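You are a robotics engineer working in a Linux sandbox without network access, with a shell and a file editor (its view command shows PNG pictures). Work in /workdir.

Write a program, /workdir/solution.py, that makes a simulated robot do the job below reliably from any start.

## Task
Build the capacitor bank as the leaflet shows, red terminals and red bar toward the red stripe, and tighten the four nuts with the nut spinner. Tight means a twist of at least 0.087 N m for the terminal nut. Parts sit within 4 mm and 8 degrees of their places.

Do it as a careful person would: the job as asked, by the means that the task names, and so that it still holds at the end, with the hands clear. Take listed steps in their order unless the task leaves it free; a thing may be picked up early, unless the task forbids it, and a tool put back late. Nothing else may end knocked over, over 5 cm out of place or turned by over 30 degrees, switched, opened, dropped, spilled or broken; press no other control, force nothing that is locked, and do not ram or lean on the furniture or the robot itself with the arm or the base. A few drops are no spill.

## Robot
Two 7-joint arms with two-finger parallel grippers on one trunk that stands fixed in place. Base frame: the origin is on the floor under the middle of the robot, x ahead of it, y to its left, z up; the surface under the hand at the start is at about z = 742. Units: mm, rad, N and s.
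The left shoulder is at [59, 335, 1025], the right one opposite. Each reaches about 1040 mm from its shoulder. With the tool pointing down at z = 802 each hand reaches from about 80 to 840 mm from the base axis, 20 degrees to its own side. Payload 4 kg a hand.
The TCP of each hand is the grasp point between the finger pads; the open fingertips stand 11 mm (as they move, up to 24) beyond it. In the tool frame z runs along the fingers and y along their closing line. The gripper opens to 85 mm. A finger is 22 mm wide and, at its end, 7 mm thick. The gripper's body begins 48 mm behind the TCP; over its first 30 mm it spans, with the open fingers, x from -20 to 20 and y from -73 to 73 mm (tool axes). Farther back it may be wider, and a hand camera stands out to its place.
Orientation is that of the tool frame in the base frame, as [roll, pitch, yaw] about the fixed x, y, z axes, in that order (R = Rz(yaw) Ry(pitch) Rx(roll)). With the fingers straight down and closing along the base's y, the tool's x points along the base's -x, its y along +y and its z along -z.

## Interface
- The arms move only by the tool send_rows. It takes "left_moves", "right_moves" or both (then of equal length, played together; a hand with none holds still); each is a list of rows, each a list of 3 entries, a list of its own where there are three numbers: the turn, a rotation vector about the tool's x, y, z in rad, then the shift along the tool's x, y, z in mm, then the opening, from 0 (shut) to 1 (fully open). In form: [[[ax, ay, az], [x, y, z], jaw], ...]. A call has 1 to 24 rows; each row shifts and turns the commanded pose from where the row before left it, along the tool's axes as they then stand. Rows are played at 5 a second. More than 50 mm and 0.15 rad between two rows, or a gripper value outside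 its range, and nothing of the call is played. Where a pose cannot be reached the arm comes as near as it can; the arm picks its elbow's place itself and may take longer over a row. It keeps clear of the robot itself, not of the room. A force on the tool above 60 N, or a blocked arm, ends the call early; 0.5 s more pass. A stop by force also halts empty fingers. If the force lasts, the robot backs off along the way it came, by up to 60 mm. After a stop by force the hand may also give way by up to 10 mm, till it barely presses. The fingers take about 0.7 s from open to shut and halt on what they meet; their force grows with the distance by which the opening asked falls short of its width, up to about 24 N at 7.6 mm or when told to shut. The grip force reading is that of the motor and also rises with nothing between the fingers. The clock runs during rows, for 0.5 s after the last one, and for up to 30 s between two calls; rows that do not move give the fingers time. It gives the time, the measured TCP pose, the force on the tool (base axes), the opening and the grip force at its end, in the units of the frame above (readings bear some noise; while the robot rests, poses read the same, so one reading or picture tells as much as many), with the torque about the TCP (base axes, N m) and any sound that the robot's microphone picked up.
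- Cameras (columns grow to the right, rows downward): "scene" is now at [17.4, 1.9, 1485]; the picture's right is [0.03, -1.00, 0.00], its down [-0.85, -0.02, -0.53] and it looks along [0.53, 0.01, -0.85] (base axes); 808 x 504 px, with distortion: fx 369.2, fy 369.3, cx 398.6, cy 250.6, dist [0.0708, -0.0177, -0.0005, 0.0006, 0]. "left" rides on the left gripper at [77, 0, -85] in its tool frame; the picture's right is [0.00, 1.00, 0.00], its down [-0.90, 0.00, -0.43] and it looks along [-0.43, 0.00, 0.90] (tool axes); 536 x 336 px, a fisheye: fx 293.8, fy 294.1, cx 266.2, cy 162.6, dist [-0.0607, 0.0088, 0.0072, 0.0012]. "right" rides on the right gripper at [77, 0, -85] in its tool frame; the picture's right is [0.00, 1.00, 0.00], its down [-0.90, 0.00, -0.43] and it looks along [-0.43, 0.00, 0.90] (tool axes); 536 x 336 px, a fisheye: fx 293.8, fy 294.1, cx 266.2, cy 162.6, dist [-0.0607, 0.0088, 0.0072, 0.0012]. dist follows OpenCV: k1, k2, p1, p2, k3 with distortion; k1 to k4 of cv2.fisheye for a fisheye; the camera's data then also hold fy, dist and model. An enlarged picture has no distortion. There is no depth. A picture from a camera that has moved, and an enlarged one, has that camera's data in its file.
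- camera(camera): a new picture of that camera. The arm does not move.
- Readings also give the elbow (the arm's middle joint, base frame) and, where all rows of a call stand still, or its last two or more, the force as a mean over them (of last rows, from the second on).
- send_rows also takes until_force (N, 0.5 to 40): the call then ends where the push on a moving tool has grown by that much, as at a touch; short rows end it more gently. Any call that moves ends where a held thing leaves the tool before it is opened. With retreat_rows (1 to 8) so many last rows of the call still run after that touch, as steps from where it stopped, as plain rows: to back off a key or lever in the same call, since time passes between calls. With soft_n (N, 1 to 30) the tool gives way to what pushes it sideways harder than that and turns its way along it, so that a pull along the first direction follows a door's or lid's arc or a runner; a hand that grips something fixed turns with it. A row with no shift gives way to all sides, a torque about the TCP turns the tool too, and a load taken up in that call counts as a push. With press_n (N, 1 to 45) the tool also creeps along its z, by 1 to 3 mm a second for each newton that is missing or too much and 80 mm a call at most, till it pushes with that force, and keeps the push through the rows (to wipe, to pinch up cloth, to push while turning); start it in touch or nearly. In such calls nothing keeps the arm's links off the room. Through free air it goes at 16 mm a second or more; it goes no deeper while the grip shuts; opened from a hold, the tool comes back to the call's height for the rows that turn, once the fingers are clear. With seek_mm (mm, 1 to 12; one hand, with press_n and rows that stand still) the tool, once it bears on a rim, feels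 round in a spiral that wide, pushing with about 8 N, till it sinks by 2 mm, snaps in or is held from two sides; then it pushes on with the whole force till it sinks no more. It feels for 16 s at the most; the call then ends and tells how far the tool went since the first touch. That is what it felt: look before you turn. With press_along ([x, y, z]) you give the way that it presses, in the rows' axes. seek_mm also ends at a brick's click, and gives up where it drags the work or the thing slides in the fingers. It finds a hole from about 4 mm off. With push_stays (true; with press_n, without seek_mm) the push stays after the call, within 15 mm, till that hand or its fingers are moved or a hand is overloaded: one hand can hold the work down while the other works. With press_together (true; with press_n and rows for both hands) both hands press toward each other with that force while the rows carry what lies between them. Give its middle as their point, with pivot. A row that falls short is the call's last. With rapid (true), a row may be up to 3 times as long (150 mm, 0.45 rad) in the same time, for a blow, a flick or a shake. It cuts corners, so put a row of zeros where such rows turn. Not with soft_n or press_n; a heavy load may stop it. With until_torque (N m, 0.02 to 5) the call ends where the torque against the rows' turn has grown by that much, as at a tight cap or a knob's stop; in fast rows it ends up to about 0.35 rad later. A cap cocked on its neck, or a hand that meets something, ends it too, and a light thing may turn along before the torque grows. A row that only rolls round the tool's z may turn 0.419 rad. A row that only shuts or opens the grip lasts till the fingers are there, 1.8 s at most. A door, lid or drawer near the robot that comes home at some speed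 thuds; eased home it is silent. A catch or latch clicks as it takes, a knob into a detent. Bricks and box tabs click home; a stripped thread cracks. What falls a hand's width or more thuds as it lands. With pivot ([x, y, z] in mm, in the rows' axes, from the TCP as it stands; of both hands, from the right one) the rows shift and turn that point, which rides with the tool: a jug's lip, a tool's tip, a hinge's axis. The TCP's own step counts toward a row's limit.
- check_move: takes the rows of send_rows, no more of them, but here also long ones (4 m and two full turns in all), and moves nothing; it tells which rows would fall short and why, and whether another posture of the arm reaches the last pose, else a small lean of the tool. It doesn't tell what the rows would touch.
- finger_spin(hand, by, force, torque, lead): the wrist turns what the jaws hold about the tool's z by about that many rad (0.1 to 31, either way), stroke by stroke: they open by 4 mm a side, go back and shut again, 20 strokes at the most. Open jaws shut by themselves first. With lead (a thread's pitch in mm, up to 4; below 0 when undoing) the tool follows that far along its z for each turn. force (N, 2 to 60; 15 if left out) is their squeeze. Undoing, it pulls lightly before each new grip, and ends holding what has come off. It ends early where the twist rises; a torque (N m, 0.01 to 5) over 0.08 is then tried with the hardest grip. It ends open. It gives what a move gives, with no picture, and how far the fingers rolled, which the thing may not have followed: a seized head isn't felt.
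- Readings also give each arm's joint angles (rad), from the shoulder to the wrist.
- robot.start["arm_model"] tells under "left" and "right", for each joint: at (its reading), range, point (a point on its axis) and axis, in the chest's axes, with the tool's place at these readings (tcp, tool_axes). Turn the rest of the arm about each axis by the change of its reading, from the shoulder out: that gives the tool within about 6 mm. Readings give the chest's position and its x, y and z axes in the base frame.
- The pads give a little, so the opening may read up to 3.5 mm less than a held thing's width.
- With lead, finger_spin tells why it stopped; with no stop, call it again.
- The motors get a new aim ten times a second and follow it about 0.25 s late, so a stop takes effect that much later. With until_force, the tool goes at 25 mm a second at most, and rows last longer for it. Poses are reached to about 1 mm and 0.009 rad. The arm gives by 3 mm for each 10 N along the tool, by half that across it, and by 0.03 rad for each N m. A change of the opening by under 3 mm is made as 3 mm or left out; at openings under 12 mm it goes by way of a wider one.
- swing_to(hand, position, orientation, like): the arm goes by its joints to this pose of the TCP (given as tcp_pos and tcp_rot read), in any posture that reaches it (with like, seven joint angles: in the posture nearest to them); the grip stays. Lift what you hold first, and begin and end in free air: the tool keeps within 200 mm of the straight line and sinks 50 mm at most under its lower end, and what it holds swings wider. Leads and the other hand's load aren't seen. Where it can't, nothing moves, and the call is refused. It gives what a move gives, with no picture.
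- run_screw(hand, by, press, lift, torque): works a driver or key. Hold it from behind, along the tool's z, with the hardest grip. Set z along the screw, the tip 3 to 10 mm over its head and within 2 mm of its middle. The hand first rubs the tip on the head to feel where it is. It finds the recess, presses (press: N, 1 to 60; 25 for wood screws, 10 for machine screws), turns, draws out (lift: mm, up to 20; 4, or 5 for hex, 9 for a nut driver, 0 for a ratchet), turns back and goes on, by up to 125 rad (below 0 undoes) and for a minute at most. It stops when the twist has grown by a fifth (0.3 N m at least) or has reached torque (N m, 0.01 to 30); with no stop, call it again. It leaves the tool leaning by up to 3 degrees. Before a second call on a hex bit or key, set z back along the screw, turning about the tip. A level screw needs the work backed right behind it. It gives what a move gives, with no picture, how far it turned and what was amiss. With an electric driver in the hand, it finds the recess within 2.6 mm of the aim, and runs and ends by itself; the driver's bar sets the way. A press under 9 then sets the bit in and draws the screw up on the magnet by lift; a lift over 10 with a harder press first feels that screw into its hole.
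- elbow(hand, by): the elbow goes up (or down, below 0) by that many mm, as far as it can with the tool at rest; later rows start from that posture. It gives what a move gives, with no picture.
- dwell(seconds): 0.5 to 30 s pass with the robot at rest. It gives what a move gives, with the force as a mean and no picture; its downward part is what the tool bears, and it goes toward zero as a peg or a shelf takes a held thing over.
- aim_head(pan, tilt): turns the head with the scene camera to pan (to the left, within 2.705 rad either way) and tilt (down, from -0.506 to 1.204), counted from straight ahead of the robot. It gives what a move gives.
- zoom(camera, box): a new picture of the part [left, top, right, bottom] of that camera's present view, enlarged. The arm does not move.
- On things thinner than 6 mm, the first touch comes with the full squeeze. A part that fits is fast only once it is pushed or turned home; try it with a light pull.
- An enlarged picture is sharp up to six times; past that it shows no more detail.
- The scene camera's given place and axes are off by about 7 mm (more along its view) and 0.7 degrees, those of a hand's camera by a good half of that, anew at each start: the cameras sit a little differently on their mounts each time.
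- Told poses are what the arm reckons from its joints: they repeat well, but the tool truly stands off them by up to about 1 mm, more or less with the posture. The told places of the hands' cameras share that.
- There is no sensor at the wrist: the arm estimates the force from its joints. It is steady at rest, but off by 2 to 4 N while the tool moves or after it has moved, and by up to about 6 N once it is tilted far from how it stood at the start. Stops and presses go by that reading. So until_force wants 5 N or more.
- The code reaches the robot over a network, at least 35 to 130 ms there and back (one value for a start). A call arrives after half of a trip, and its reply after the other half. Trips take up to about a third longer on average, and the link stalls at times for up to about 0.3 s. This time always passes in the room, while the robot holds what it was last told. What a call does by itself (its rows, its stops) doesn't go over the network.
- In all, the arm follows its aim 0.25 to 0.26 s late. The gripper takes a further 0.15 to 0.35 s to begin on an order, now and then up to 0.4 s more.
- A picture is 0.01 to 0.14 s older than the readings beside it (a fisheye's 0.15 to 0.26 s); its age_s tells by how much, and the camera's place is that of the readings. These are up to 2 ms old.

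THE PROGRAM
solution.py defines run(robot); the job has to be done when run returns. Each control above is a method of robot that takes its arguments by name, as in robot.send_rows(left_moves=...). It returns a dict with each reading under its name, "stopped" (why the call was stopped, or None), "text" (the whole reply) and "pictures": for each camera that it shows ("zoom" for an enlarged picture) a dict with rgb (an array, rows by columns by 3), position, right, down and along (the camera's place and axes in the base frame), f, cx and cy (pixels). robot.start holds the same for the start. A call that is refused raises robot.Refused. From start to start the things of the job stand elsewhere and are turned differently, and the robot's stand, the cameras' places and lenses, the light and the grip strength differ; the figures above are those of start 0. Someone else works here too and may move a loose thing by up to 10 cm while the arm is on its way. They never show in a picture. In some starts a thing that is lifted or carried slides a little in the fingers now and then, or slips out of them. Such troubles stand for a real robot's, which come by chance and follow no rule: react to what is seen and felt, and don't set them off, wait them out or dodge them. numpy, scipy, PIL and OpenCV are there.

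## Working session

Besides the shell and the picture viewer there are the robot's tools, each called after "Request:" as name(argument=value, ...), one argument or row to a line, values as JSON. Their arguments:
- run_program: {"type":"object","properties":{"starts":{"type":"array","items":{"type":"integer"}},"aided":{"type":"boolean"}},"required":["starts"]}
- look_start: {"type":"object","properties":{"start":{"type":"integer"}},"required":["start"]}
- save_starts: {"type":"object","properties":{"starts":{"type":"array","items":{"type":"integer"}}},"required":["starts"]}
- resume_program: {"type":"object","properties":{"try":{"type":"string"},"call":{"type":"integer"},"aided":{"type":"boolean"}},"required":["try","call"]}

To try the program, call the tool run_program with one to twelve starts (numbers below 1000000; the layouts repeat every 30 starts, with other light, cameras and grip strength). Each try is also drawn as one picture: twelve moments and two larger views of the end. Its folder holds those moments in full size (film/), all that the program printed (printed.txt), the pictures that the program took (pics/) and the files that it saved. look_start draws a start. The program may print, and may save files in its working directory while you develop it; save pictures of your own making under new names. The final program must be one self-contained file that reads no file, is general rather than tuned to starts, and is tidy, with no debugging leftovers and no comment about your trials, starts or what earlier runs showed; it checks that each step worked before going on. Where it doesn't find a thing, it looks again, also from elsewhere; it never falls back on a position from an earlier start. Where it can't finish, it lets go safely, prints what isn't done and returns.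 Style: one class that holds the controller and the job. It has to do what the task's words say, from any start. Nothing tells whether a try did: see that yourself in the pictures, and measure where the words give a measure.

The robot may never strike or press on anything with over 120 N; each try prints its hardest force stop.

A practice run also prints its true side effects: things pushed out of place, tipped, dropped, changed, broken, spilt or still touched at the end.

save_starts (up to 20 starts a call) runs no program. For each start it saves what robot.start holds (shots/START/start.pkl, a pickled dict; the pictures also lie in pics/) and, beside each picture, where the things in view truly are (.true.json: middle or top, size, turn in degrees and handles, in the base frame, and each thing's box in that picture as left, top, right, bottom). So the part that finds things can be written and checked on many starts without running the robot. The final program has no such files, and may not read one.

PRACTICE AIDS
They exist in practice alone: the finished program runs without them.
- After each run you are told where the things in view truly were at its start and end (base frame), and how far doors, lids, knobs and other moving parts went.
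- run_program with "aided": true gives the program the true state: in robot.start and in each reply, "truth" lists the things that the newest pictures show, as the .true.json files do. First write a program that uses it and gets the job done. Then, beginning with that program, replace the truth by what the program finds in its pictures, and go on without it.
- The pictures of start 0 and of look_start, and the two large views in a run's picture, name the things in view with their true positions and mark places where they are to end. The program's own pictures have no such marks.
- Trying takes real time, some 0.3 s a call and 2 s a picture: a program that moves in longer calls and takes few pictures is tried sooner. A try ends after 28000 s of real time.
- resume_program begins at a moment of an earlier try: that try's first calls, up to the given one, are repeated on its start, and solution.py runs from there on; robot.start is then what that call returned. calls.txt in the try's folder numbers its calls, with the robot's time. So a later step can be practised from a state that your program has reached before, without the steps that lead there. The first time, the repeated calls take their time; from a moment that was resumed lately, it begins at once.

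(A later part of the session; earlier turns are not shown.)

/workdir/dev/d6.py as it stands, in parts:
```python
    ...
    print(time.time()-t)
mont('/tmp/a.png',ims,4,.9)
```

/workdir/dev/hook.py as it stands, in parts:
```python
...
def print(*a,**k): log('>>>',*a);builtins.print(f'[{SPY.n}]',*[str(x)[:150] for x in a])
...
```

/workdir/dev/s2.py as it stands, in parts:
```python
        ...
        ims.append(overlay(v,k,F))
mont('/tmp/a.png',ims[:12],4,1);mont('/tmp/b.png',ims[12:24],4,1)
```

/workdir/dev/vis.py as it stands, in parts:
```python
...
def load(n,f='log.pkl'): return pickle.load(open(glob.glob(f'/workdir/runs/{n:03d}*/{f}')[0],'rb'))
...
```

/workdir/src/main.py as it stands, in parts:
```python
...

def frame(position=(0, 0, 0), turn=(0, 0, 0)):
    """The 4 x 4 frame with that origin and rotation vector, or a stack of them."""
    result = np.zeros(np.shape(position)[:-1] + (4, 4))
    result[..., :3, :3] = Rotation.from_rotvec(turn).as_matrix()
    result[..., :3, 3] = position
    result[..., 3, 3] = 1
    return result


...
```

```bash
cd /workdir; ls runs/032_start423/pics | grep png | wc -l; python3 - <<'EOF'
import json,glob,numpy as np,cv2
for run,P,lo,hi,out,span,n in(('032_start423',(497,150,749),400,900,'/tmp/a.png',45,18),('032_start28',(484,145,840),480,720,'/tmp/b.png',26,24)):
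    ims=[]
    for f in sorted(glob.glob(f'/workdir/runs/{run}/pics/*_zoom.json'),key=lambda p:int(p.split('/')[-1].split('_')[0])):
        k=int(f.split('/')[-1].split('_')[0])
        if not lo<=k<=hi: continue
        j=json.load(open(f));d=np.array(P)-j['position'];z=d@j['along']
        if z<=0 or z>420: continue
        u=np.array([d@j['right'],d@j['down']])/z*j['f']+[j['cx'],j['cy']];im=cv2.imread(f[:-4]+'png');h=span*j['f']/z
        if not(0.5*h<u[0]<im.shape[1]-.5*h and .5*h<u[1]<im.shape[0]-.5*h): continue
        s=130/h;c=cv2.warpAffine(im,np.array([[s,0,130-s*u[0]],[0,s,130-s*u[1]]]),(260,260),flags=cv2.INTER_CUBIC)
        cv2.putText(c,str(k),(3,16),0,.6,(0,255,255),2);ims.append(c)
    print(run,len(ims));ims=ims[:n];ims+=[ims[0]*0]*(-len(ims)%6)
    cv2.imwrite(out,np.vstack([np.hstack(ims[i:i+6]) for i in range(0,len(ims),6)]))
EOF
```

```text
397
032_start423 49
032_start28 12
```

View /tmp/a.png

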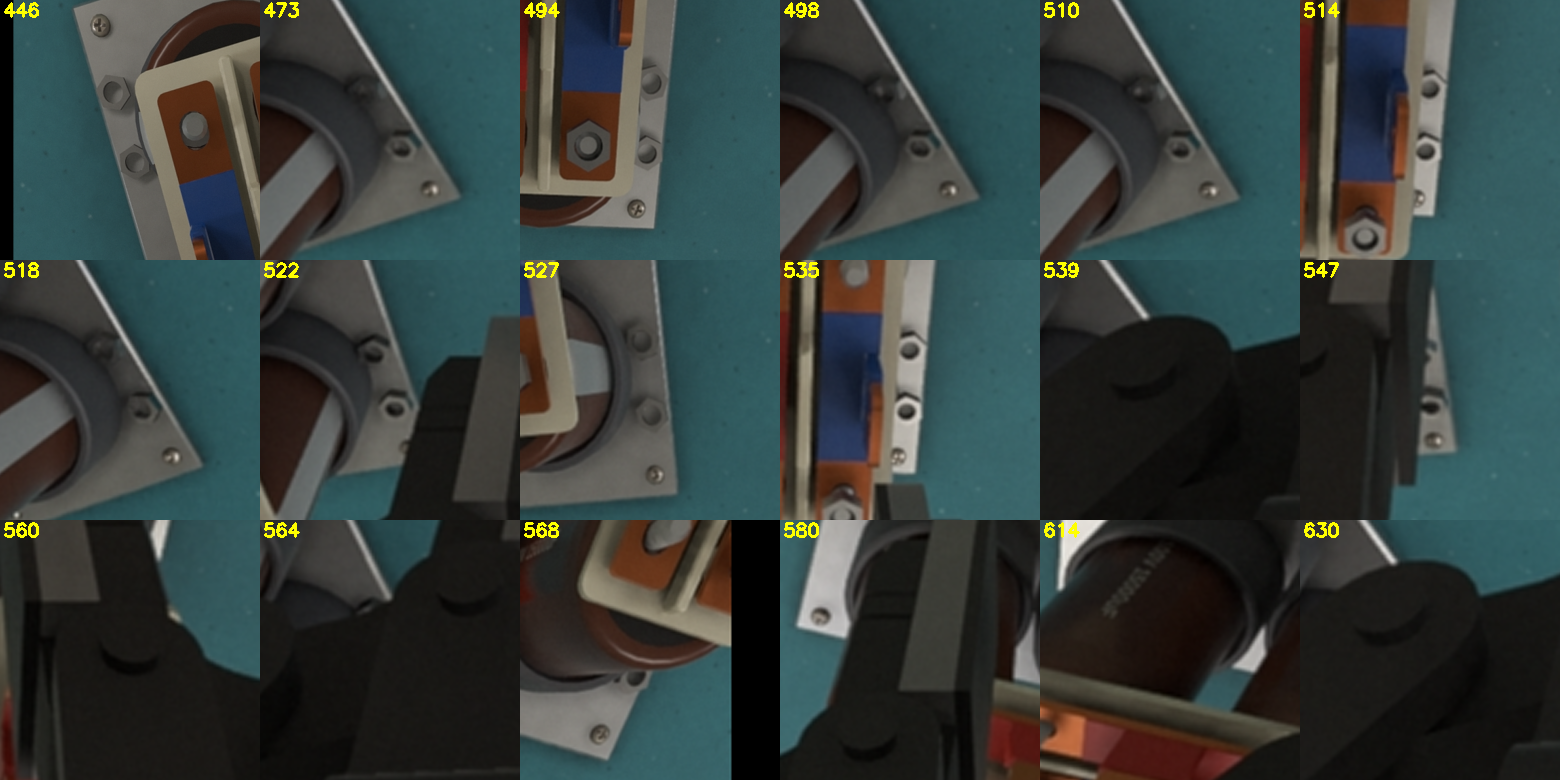

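View /tmp/b.png

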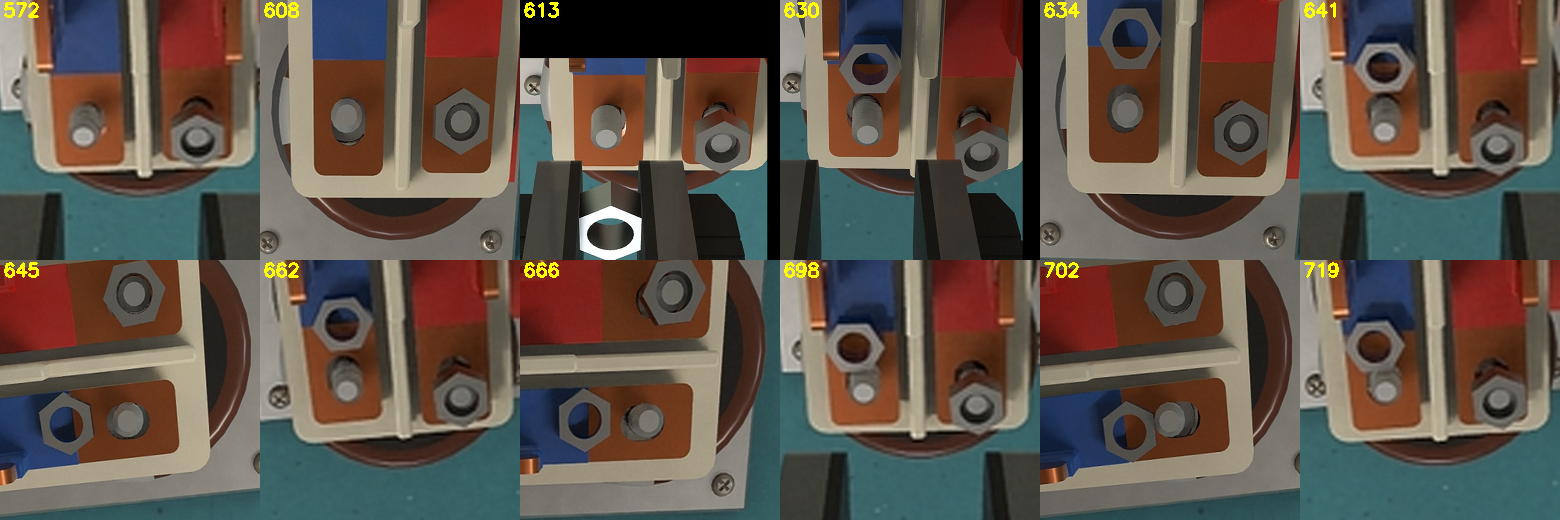

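```bash
cd /workdir && cmp solution.py src/main.py && echo same && cmp solution.py dev/main_v10.py && echo same10 && wc -l solution.py && python3 -m py_compile solution.py && grep -n "open(\|import \|truth" solution.py | head -30
```

```text
same
same10
1688 solution.py
2:from collections import Counter, namedtuple
4:import cv2
5:import numpy as np
6:from numpy.linalg import inv, norm
7:from scipy.spatial.transform import Rotation
```

```bash
cd /workdir && sed -n 1,420p solution.py
```

```text
"""Builds the capacitor bank from its leaflet and tightens the four nuts with the nut spinner."""
from collections import Counter, namedtuple

import cv2
import numpy as np
from numpy.linalg import inv, norm
from scipy.spatial.transform import Rotation

# The robot and the table, in mm. ACROSS is how far a hand may go to the other side while the other arm is parked.
# A wrist at x = LEAST_AHEAD is clear of the trunk, and an elbow at y = MOST_LEFT of the wall beside the table.
HANDS = ("left", "right")
SIDE = {"left": 1, "right": -1}
SHOULDER = {"left": np.array([59.0, 335.0, 1025.0]), "right": np.array([59.0, -335.0, 1025.0])}
ACROSS = {"left": 240.0, "right": 170.0}
UPPER_ARM, FOREARM, WRIST_TO_TCP = 420.8, 314.4, 309.0
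LEAST_SPAN, MOST_SPAN, MOST_ROLL = 246.0, 725.0, 2.95
LEAST_AHEAD, MOST_LEFT = 170.0, 380.0
FULL_OPENING = 85.0
TABLE = 742.0
CRUISE, PARKED = TABLE + 210, TABLE + 438
MAT = np.array([0.52, 1.0, 1.06], np.float32)

# The parts, in mm. A part's frame lies in the middle of its underside; the plate's stripe is toward its -y.
# The spinner's frame lies on its axis in the yellow collar, with x toward the socket.
RINGS = (-31.0, 31.0)
ROWS = (-11.0, 11.0)
PEGS = (-63.0, -21.0, 21.0, 63.0)
PLATE_TOP, CAN_TOP, COLLAR_TOP, STUD_TOP = 5.0, 80.0, 85.3, 96.0
HOLDER_TOP, PEG_TOP, NUT_HEIGHT, BAR_THICKNESS = 8.0, 16.0, 4.8, 2.7
BAR_TOP = PLATE_TOP + COLLAR_TOP + BAR_THICKNESS
TAB_TIP = (0.0, -5.2, 27.2)
SPINNER_TIP = (134.3, 0.0, 0.0)
LEAFLET_LEAN = 0.472
BARS = ("red bar", "blue bar")
CAPACITORS = ("capacitor 1", "capacitor 2")
STUDS = {"nut 1": (RINGS[0], ROWS[0]), "nut 2": (RINGS[1], ROWS[1]), "nut 3": (RINGS[1], ROWS[0]), "nut 4": (RINGS[0], ROWS[1])}
LOOSE = ("leaflet", "holder", "spinner", "barrier") + BARS + CAPACITORS

# For each kind of part: how high over its seat it first meets the bank, and how much wider the fingers open to leave it.
SEATING = {"capacitor": (25, 12), "barrier": (16, 7), "red bar": (10.7, 7), "blue bar": (10.7, 7)}

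# A stroke's turn (five flats and half the socket's play) and the wrist's roll at its start; the push, in N, that keeps
# the bank from turning on the mat; and the twist to reach: 0.087 N m, the socket's friction and a margin for the noise.
STROKE, WOUND_ROLL = np.radians(314), 2.8
PUSH, TIGHT = 11, 0.22

# The turn that takes a nut from its stud's tip down to the bar (at 1 mm a turn), and the one back to the middle of the socket's play.
THREAD, SLACK = 6 * 2 * np.pi, 0.16

# A grasp: the tool's frame in the thing's frame, the thing's width there, the opening to come with, and how much
# worse it is than the best grasp. A hold: what a hand has, its frame in the tool's frame, and its width.
# A way: the hand and grasp to take a thing with, and the tool's pose at the place where it is to go.
Grasp = namedtuple("Grasp", "frame width opening drawback")
Hold = namedtuple("Hold", "name frame width")
Way = namedtuple("Way", "hand grasp goal")


# Geometry

def frame(position=(0, 0, 0), turn=(0, 0, 0)):
    """The 4 x 4 frame with that origin and rotation vector, or a stack of them."""
    result = np.zeros(np.shape(position)[:-1] + (4, 4))
    result[..., :3, :3] = Rotation.from_rotvec(turn).as_matrix()
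    result[..., :3, 3] = position
    result[..., 3, 3] = 1
    return result


def flat(x, y, z, yaw=0.0):
    return frame((x, y, z), (0, 0, yaw))


def downward(x, y, z, yaw):
    """A tool frame with the fingers straight down and its x axis toward yaw."""
    return flat(x, y, z, yaw) @ frame(turn=(np.pi, 0, 0))


def lifted(pose, by):
    return frame((0, 0, by)) @ pose


def backed(tool, by):
    return tool @ frame((0, 0, -by))


def turn_of(pose):
    return Rotation.from_matrix(pose[:3, :3]).as_rotvec()


def yaw_of(pose):
    return np.arctan2(pose[1, 0], pose[0, 0])


def apart(first, second):
    """The distance between two frames, seen from above."""
    return norm((first - second)[:2, 3])


def between(start, goal, step, turn):
    """Poses along the straight way from start to goal, at most step mm and turn rad from each other."""
    shift, spin = goal[:3, 3] - start[:3, 3], turn_of(inv(start) @ goal)
    count = int(max(1, np.ceil(norm(shift) / step), np.ceil(norm(spin) / turn)))
    return [frame(shift * part) @ start @ frame(turn=spin * part) for part in np.arange(1, count + 1) / count]


def wrap(angle):
    return (angle + np.pi) % (2 * np.pi) - np.pi


def place(pose, points):
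    return np.asarray(points, float) @ pose[:3, :3].T + pose[:3, 3]


def grid(xs, ys, zs):
    return np.array([(x, y, z) for x in xs for y in ys for z in zs], float)


def shares(count):
    """The middles of about count equal shares of the span from 0 to 1."""
    return (np.arange(round(count)) + 0.5) / max(1, round(count))


def contour(x, y, half_x, half_y, corner, z, spacing=2.0):
    """Points round a level rectangle with rounded corners (or a circle), and their outward normals."""
    points, normals = [], []
    for quarter in range(4):
        axes = flat(0, 0, 0, quarter * np.pi / 2)[:3, :3]
        out, across = (half_x, half_y) if quarter % 2 == 0 else (half_y, half_x)
        for part in shares(2 * (across - corner) / spacing):
            points.append(axes @ (out, (2 * part - 1) * (across - corner), 0))
            normals.append(axes[:, 0])
        for angle in shares(corner * np.pi / 2 / spacing) * np.pi / 2:
            normals.append(axes @ (np.cos(angle), np.sin(angle), 0))
            points.append(axes @ (out - corner, across - corner, 0) + corner * normals[-1])
    return np.array(points) + (x, y, z), np.array(normals)


def circle(x, y, radius, z, spacing=2.0):
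    return contour(x, y, radius, radius, radius, z, spacing)


def solid_points(solids):
    """Points spread through solids, each given as (x, y, half length, half width, bottom, top, corner radius)."""
    points = []
    for x, y, half_x, half_y, bottom, top, corner in solids:
        xs, ys = np.linspace(-half_x, half_x, 12 if half_y < 4 else 5), np.linspace(-half_y, half_y, 2 + int(half_y / 6))
        box = grid(xs, ys, np.linspace(bottom, top, 4))
        core = np.clip(box, (corner - half_x, corner - half_y, bottom), (half_x - corner, half_y - corner, top))
        rim = (box - core) * corner / np.maximum(norm(box - core, axis=1, keepdims=True), corner + 1e-9)
        points.append(core + rim + (x, y, 0))
    return np.vstack(points)


def clearance(points, pose, solids):
    """How far each point is from the solids of a thing in that pose; below zero inside them."""
    local = place(inv(pose), points)
    nearest = np.full(local.shape[:-1], np.inf)
    for x, y, half_x, half_y, bottom, top, corner in solids:
        beyond = abs(local[..., :2] - (x, y)) - (half_x - corner, half_y - corner)
        aside = norm(np.maximum(beyond, 0), axis=-1) + np.minimum(beyond.max(axis=-1), 0) - corner
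        over = np.maximum(bottom - local[..., 2], local[..., 2] - top)
        distance = np.hypot(np.maximum(aside, 0), np.maximum(over, 0)) + np.minimum(np.maximum(aside, over), 0)
        nearest = np.minimum(nearest, distance)
    return nearest


# The robot's shape

MOUNT = frame((77, 0, -85), (0, -0.4447, 0)) @ flat(0, 0, 0, np.pi / 2)


def other_hand(hand):
    return HANDS[hand == "left"]


def bearing(hand, position):
    """Distance and direction of a position from the hand's shoulder, seen from above."""
    x, y = position[:2] - SHOULDER[hand][:2]
    return np.hypot(x, y), np.arctan2(y, x)


def reach(height):
    """How far from its shoulder a downward hand gets at that height."""
    return np.sqrt(MOST_SPAN ** 2 - (height + WRIST_TO_TCP - SHOULDER["left"][2]) ** 2)


def roll_of(hand, tool):
    """The wrist's roll in that downward pose; at zero the camera is on the far side."""
    return wrap(yaw_of(tool) - bearing(hand, tool[:3, 3])[1])


def above(hand, position, height, roll):
    """The reachable downward pose at that height that is nearest to position."""
    own_side = np.array([position[0], SIDE[hand] * max(SIDE[hand] * position[1], -ACROSS[hand])])
    distance, direction = bearing(hand, own_side)
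    x, y = SHOULDER[hand][:2] + np.clip(distance, 250, reach(height)) * np.array([np.cos(direction), np.sin(direction)])
    return downward(x, y, height, direction + roll)


def rolled(hand, point, roll, tip):
    """The downward pose with that roll of the wrist in which tip, given in the tool's frame, is at point."""
    return downward(*point, bearing(hand, point)[1] + roll) @ frame(-tip)


def posture(hand, tool):
    """With the elbow straight up: the span from shoulder to wrist, and the arm's direction, lean and bend."""
    wrist = place(tool, (0, 0, -WRIST_TO_TCP))
    distance, direction = bearing(hand, wrist)
    span = norm(wrist - SHOULDER[hand])
    bend = np.arccos(np.clip((span ** 2 - UPPER_ARM ** 2 - FOREARM ** 2) / (2 * UPPER_ARM * FOREARM), -1, 1))
    lean = np.arctan2(distance, wrist[2] - SHOULDER[hand][2]) - np.arctan2(FOREARM * np.sin(bend), UPPER_ARM + FOREARM * np.cos(bend))
    return span, direction, lean, bend


def ease_of(hand, tool):
    """How well the arm gets to that pose and back from it: below zero it does not, and one is as good as it gets.

    Where the fingers point to one side of the arm, its elbow swings out to the other.
    """
    span, direction, lean, bend = posture(hand, tool)
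    _, leftward, forearm = (flat(0, 0, 0, direction) @ frame(turn=(0, lean + bend, 0)))[:3, :3].T
    elbow = SHOULDER[hand][1] + UPPER_ARM * np.sin(lean) * np.sin(direction) + 180 * max(0, -leftward @ tool[:3, 2])
    tilt = np.arccos(np.clip(-tool[2, 2], -1, 1))
    return min(1, (MOST_SPAN - posture(hand, backed(tool, 30))[0]) / 40, (span - LEAST_SPAN) / 20,
               (tool[0, 3] - WRIST_TO_TCP * tool[0, 2] - LEAST_AHEAD) / 40, (MOST_LEFT - elbow) / 40,
               (2.0 - np.arccos(np.clip(forearm @ tool[:3, 2], -1, 1))) / 0.15,
               (MOST_ROLL - 0.5 * tilt - abs(roll_of(hand, tool))) / 0.4, (ACROSS[hand] + SIDE[hand] * tool[1, 3]) / 25)


def easiest_across(pose, height):
    """The hand, and the tool's frame at that height in pose, with which it is easiest to close the fingers along the pose's y."""
    options = [(hand, downward(0, 0, height, yaw)) for hand in HANDS for yaw in (0, np.pi)]
    return max(options, key=lambda option: ease_of(option[0], pose @ option[1]) + 0.1 * (option[0] == "left"))


def fingertip(opening):
    """How far the fingertips stand beyond the TCP."""
    return np.sqrt(57 ** 2 - (opening / 2 - 6.3) ** 2) - 33


def gripper_solids(opening):
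    """The gripper in its tool frame: body, wrist, camera and, from the sixth on, the fingers."""
    inner, tip = opening / 2, fingertip(opening)
    solids = [(0, 0, 20, min(73, 63 + inner / 3), -78, -48, 0), (0, 0, 45, 45, -200, -78, 45), (0, 0, 55, 55, -360, -200, 55),
              (55, 0, 15, 45, -150, -120, 0), (84, 0, 18, 22, -120, -78, 0), (0, 0, 20, min(73, inner + 50), -50, tip - 52, 0)]
    for side in (-1, 1):
        solids += [(0, side * (inner + 3.5), 11, 3.5, tip - 37.5, tip, 0),
                   (0, side * (inner + 9.5), 8, 3, tip - 37.5, tip - 6, 0),
                   (0, side * (inner + 15), 14, 15, tip - 52, tip - 37.5, 0)]
    return solids


# The things: their shapes, and how they are taken. A fallen part has a level frame on the table under it.

BAR_SOLIDS = [(0, 0, 41, 7, 0, BAR_THICKNESS, 2), (0, -5.2, 8.5, 1.2, 0, 26.5, 0)]
FALLEN_BAR_SOLIDS = [(1, 0, 4, 41, 0, 14, 0), (14, 0, 12.5, 8.5, 0, 10, 0)]

SOLIDS = {
    "plate": [(0, 0, 75, 42, 0, PLATE_TOP, 0)] + [(x, 0, 29.5, 29.5, 0, 27, 29.5) for x in RINGS],
    "capacitor": [(0, 0, 24.5, 24.5, 0, CAN_TOP, 24.5)] + [(0, y, 5.9, 5.9, CAN_TOP, COLLAR_TOP, 5.9) for y in ROWS]
                 + [(0, y, 3, 3, COLLAR_TOP, STUD_TOP, 3) for y in ROWS],
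    "barrier": [(0, 0, 46, 23, 0, 2.5, 3), (0, 0, 45, 1.25, 0, 10, 0), (0, 0, 15, 1.25, 0, 22, 0)],
    "red bar": BAR_SOLIDS,
    "blue bar": BAR_SOLIDS,
    "holder": [(0, 0, 80, 18, 0, HOLDER_TOP, 0)] + [(x, 0, 4, 4, HOLDER_TOP, PEG_TOP, 4) for x in PEGS],
    "nut": [(0, 0, 5.4, 5.4, 0, NUT_HEIGHT, 5.4)],
    "stud": [(0, 0, 3, 3, -10, 0, 3)],
    "spinner": [(-42.5, 0, 52.5, 15, -15, 15, 10), (125, 0, 8, 4, -4, 4, 0), (60, 0, 50, 1.3, -1.3, 1.3, 0)],
    "leaflet": [(0, 50, 210, 50, 0, 297, 0)],
    "fallen capacitor": [(0, 0, 40, 25, 0, 50, 0), (48, 0, 8, 14, 11, 39, 0)],
    "fallen barrier": [(0, 0, 46, 18, 0, 32, 0)],
    "fallen red bar": FALLEN_BAR_SOLIDS,
    "fallen blue bar": FALLEN_BAR_SOLIDS,
    "fallen nut": [(0, 0, 5.8, 5.8, 0, 10, 5.8)],
}


def grasp_at(tips, yaw, width, opening, drawback=0.0, tilt=(0, 0), aside=0.0):
    """The grasp with that point between the fingertips, aside from their middle; yaw and tilt are in degrees."""
    tool = downward(*tips, np.radians(yaw)) @ frame(turn=np.radians([*tilt, 0])) @ frame((-aside, 0, -fingertip(width)))
    return Grasp(tool, width, opening, drawback)


def grasps_at(tips, yaws, width, opening, drawback=0.0):
    """Grasps from straight above and, for places at the ends of the reach, with a small lean."""
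    return [grasp_at(tips, yaw, width, opening, drawback + abs(lean) / 35, (0, lean)) for lean in (0, 10, -10) for yaw in yaws]


def pinches(opening, height):
    """Grasps of a nut from all sides, by the fingers' middle or nearer their edges, with their tips at that height."""
    return [grasp_at((0, 0, height), yaw, 10, opening, abs(aside) / 14 + height / 10, aside=aside)
            for aside in range(-9, 10, 3) for yaw in range(0, 360, 10)]


BAR_GRASPS = grasps_at((0, -5.2, 13), (0, 180), 2.5, 16) + grasps_at((0, -5.2, 14), (90, -90), 18.5, 30, 0.35)
FALLEN_BAR_GRASPS = [grasp_at((17, 0, 2.6), 0, 19, 32, tilt=(0, -10))]

# A nut is held a little aside, so that on one side the fingers' corners clear the nut next to it in the bank.
NUT_ASIDE = 1.7
GRASPS = {
    "capacitor": grasps_at((0, 0, 54), (0, 180), 50, 70) + grasps_at((0, 0, 54), (25, -25, 155, -155), 50, 70, 0.1)
                 + grasps_at((0, 0, 54), (55, -55, 90, -90, 125, -125), 50, 70, 0.3),
    "barrier": grasps_at((0, 0, 5.5), (0, 180), 2.5, 20) + grasps_at((0, 0, 12.5), (90, -90), 30, 44, 0.35),
    "red bar": BAR_GRASPS,
    "blue bar": BAR_GRASPS,
    "nut": [grasp_at((0, 0, 1.1), yaw, 10, 18, aside=aside) for aside in (-NUT_ASIDE, NUT_ASIDE) for yaw in range(30, 360, 60)],
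    "spinner": [grasp_at((0, 0, -10), 0, 27, 50)],
    "fallen capacitor": [grasp_at((-2.7, 0, 16.2), 0, 50, 68, tilt=(0, -28))],
    "fallen barrier": [grasp_at((0, 10.5, 24), yaw, 2.5, 18, tilt=(tilt, 0)) for yaw, tilt in ((0, -50), (180, 50))],
    "fallen red bar": FALLEN_BAR_GRASPS,
    "fallen blue bar": FALLEN_BAR_GRASPS,
    "fallen nut": pinches(20, 2.3),
}

# A nut on its edge ends up held across its rim or by its faces. Makeshift grasps only serve to get a thing out of a tight spot.
EDGE_GRASPS = [grasp_at((0, 0, 2), 0, 10, 20), grasp_at((0, 0, 2), 90, NUT_HEIGHT, 20)]
MAKESHIFT_BAR_GRASPS = [grasp_at((1.3, y, 4 + abs(lean) / 8), yaw, BAR_THICKNESS, 16, abs(lean) / 50, (0, lean))
                        for y in (-28, 28) for yaw in (90, -90) for lean in (0, 18, -18)]
MAKESHIFT_GRASPS = {
    "nut": pinches(14, 1.1) + pinches(14, 2.3),
    "fallen nut": pinches(14, 2.3),
    "spinner": [grasp_at((x, 0, -10), yaw, 28, 46) for x in (0, -40, -70) for yaw in (0, 180)],
    "fallen capacitor": [grasp_at((x, 0, 17), yaw, 50, 60, norm(tilt) / 50, tilt) for x in (-25, 0, 25) for yaw in (0, 180)
                         for tilt in ((0, 0), (0, 20), (0, -20), (15, 0), (-15, 0))],
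    "fallen red bar": MAKESHIFT_BAR_GRASPS,
    "fallen blue bar": MAKESHIFT_BAR_GRASPS,
}
DRIVING_GRASPS = [Grasp(frame((-48, 0, 0), (0, np.pi / 2, 0)) @ flat(0, 0, 0, turn), 29.5, 56, 0) for turn in (np.pi / 2, -np.pi / 2)]

# How things lie on the table, if not level, and how a fallen part is turned and held to leave it standing.
LYING = {"spinner": frame((0, 0, 13.3), (0, 0.038, 0)), "leaflet": frame(turn=(-LEAFLET_LEAN, 0, 0))}
RIGHTED = {
    "fallen capacitor": frame((0, 0, 40), np.radians([0, -90, 0])) @ frame((0, 0, -25)),
    "fallen barrier": frame((0, 0, 27), np.radians([100, 0, 0])) @ frame((0, -10.5, -24)),
    "fallen red bar": frame((0, 0, 22), np.radians([0, -72, 0])) @ frame((-17, 0, -2.6)),
    "fallen blue bar": frame((0, 0, 22), np.radians([0, -72, 0])) @ frame((-17, 0, -2.6)),
    "fallen nut": frame((0, 0, 18), np.radians([0, -50, 0])) @ frame((0, 0, -2)),
}


def kind_of(name):
    return name.rstrip(" 1234")


def lying(kind):
    return LYING.get(kind, np.eye(4))


def top_of(kind):
    return max(solid[5] for solid in SOLIDS[kind])


def radius_of(kind):
    return norm(solid_points(SOLIDS[kind])[:, :2], axis=1).max()


def ways_to(kind, poses, grasps=GRASPS):
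    """All ways of bringing a thing of that kind into one of these poses."""
    return [Way(hand, grasp, pose @ grasp.frame) for hand in HANDS for grasp in grasps.get(kind, ()) for pose in poses]


def middle_of(kind, pose):
    """The point to look at when a thing is measured."""
    return place(pose, {"capacitor": (0, 0, CAN_TOP), "spinner": (20, 0, 0)}.get(kind, (0, 0, 0)))


# The things' colours, by which they are found

def ramp(value, low, high):
    return np.clip((value - low) / (high - low), 0, 1)


def colour_maps(rgb):
    """How well each pixel fits each colour; rgb is scaled so that the mat reads as MAT."""
    red, green, blue = cv2.split(cv2.GaussianBlur(rgb, (0, 0), 0.9))
    total = red + green + blue + 0.25
    warm, yellow, light = (red - (green + blue) / 2) / total, (green - blue) / total, total / 2.83
    neutral = ramp(abs(warm - 0.02), 0.13, 0.08) * ramp(abs(yellow - 0.02), 0.10, 0.06)
    maps = {
        "blue": ramp(yellow, -0.07, -0.13),
        "red": ramp(warm - 1.5 * yellow, 0.15, 0.28),
        "reddish": ramp(warm - 1.5 * yellow, 0.02, 0.08) * ramp(warm, 0.03, 0.09),
        "tan": ramp(warm, 0.05, 0.11) * ramp(yellow, 0.03, 0.07) * ramp(yellow, 0.27, 0.21),
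        "yellow": ramp(yellow, 0.14, 0.20),
        "grey": neutral * ramp(yellow, 0.06, 0.03),
        "light": neutral * ramp(light, 0.9, 1.25),
        "dark": neutral * ramp(light, 1.15, 0.85),
    }
    maps["mat"] = ramp(warm, -0.06, -0.12) * (1 - maps["blue"])
    maps["ground"] = np.maximum(maps["mat"], ramp(warm, 0.04, 0.09) * ramp(yellow, 0.02, 0.05))
    maps.update({"not " + colour: 1 - maps[colour] for colour in ("mat", "light")})
    maps["any"] = np.full_like(light, 0.5)
    return maps


def on_leaflet(xs, heights):
    return grid(xs, [0], heights) @ np.array([[1, 0, 0], [0, 0, 0], [0, np.tan(LEAFLET_LEAN), 1]])


def on_fallen_barrier(xs, ys):
    return place(frame((0, 0, 16.7), (np.radians(40), 0, 0)), grid(xs, ys, [0]))


def bar_patches(colour):
    return [(colour, grid([-17, -12, -6, 0, 6, 12, 17], [-2, 3], [3]), 1.5),
            ("tan", grid([-38, -24, 24, 38], [-3, 3], [3]), 1),
            ("not mat", grid([-6, 0, 6], [-5.2], [15, 24]), 0.7),
            ("mat", contour(0, 0, 45, 11, 2, 1, 9)[0], 0.7)]


def fallen_bar_patches(colour):
    return [(colour, grid([7, 10, 13], [-6, 0, 6], [5]), 1.5),
            ("tan", grid([18, 21, 24], [-6, 6], [2]), 1.5),
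            ("not mat", grid([1.3], [-39, -30, -20, 20, 30, 39], [12]), 1.5),
            ("mat", np.vstack([grid([16, 23], [-11.5, 11.5], [1]), grid([29.5], [-5, 5], [1])]), 1),
            ("mat", np.vstack([grid([-7, 10], [-35, -20, 20, 35], [7]), grid([1.3], [-45, 45], [7])]), 1)]


# What each kind of thing looks like: (colour, points in the level frame under it, weight).
PATCHES = {
```

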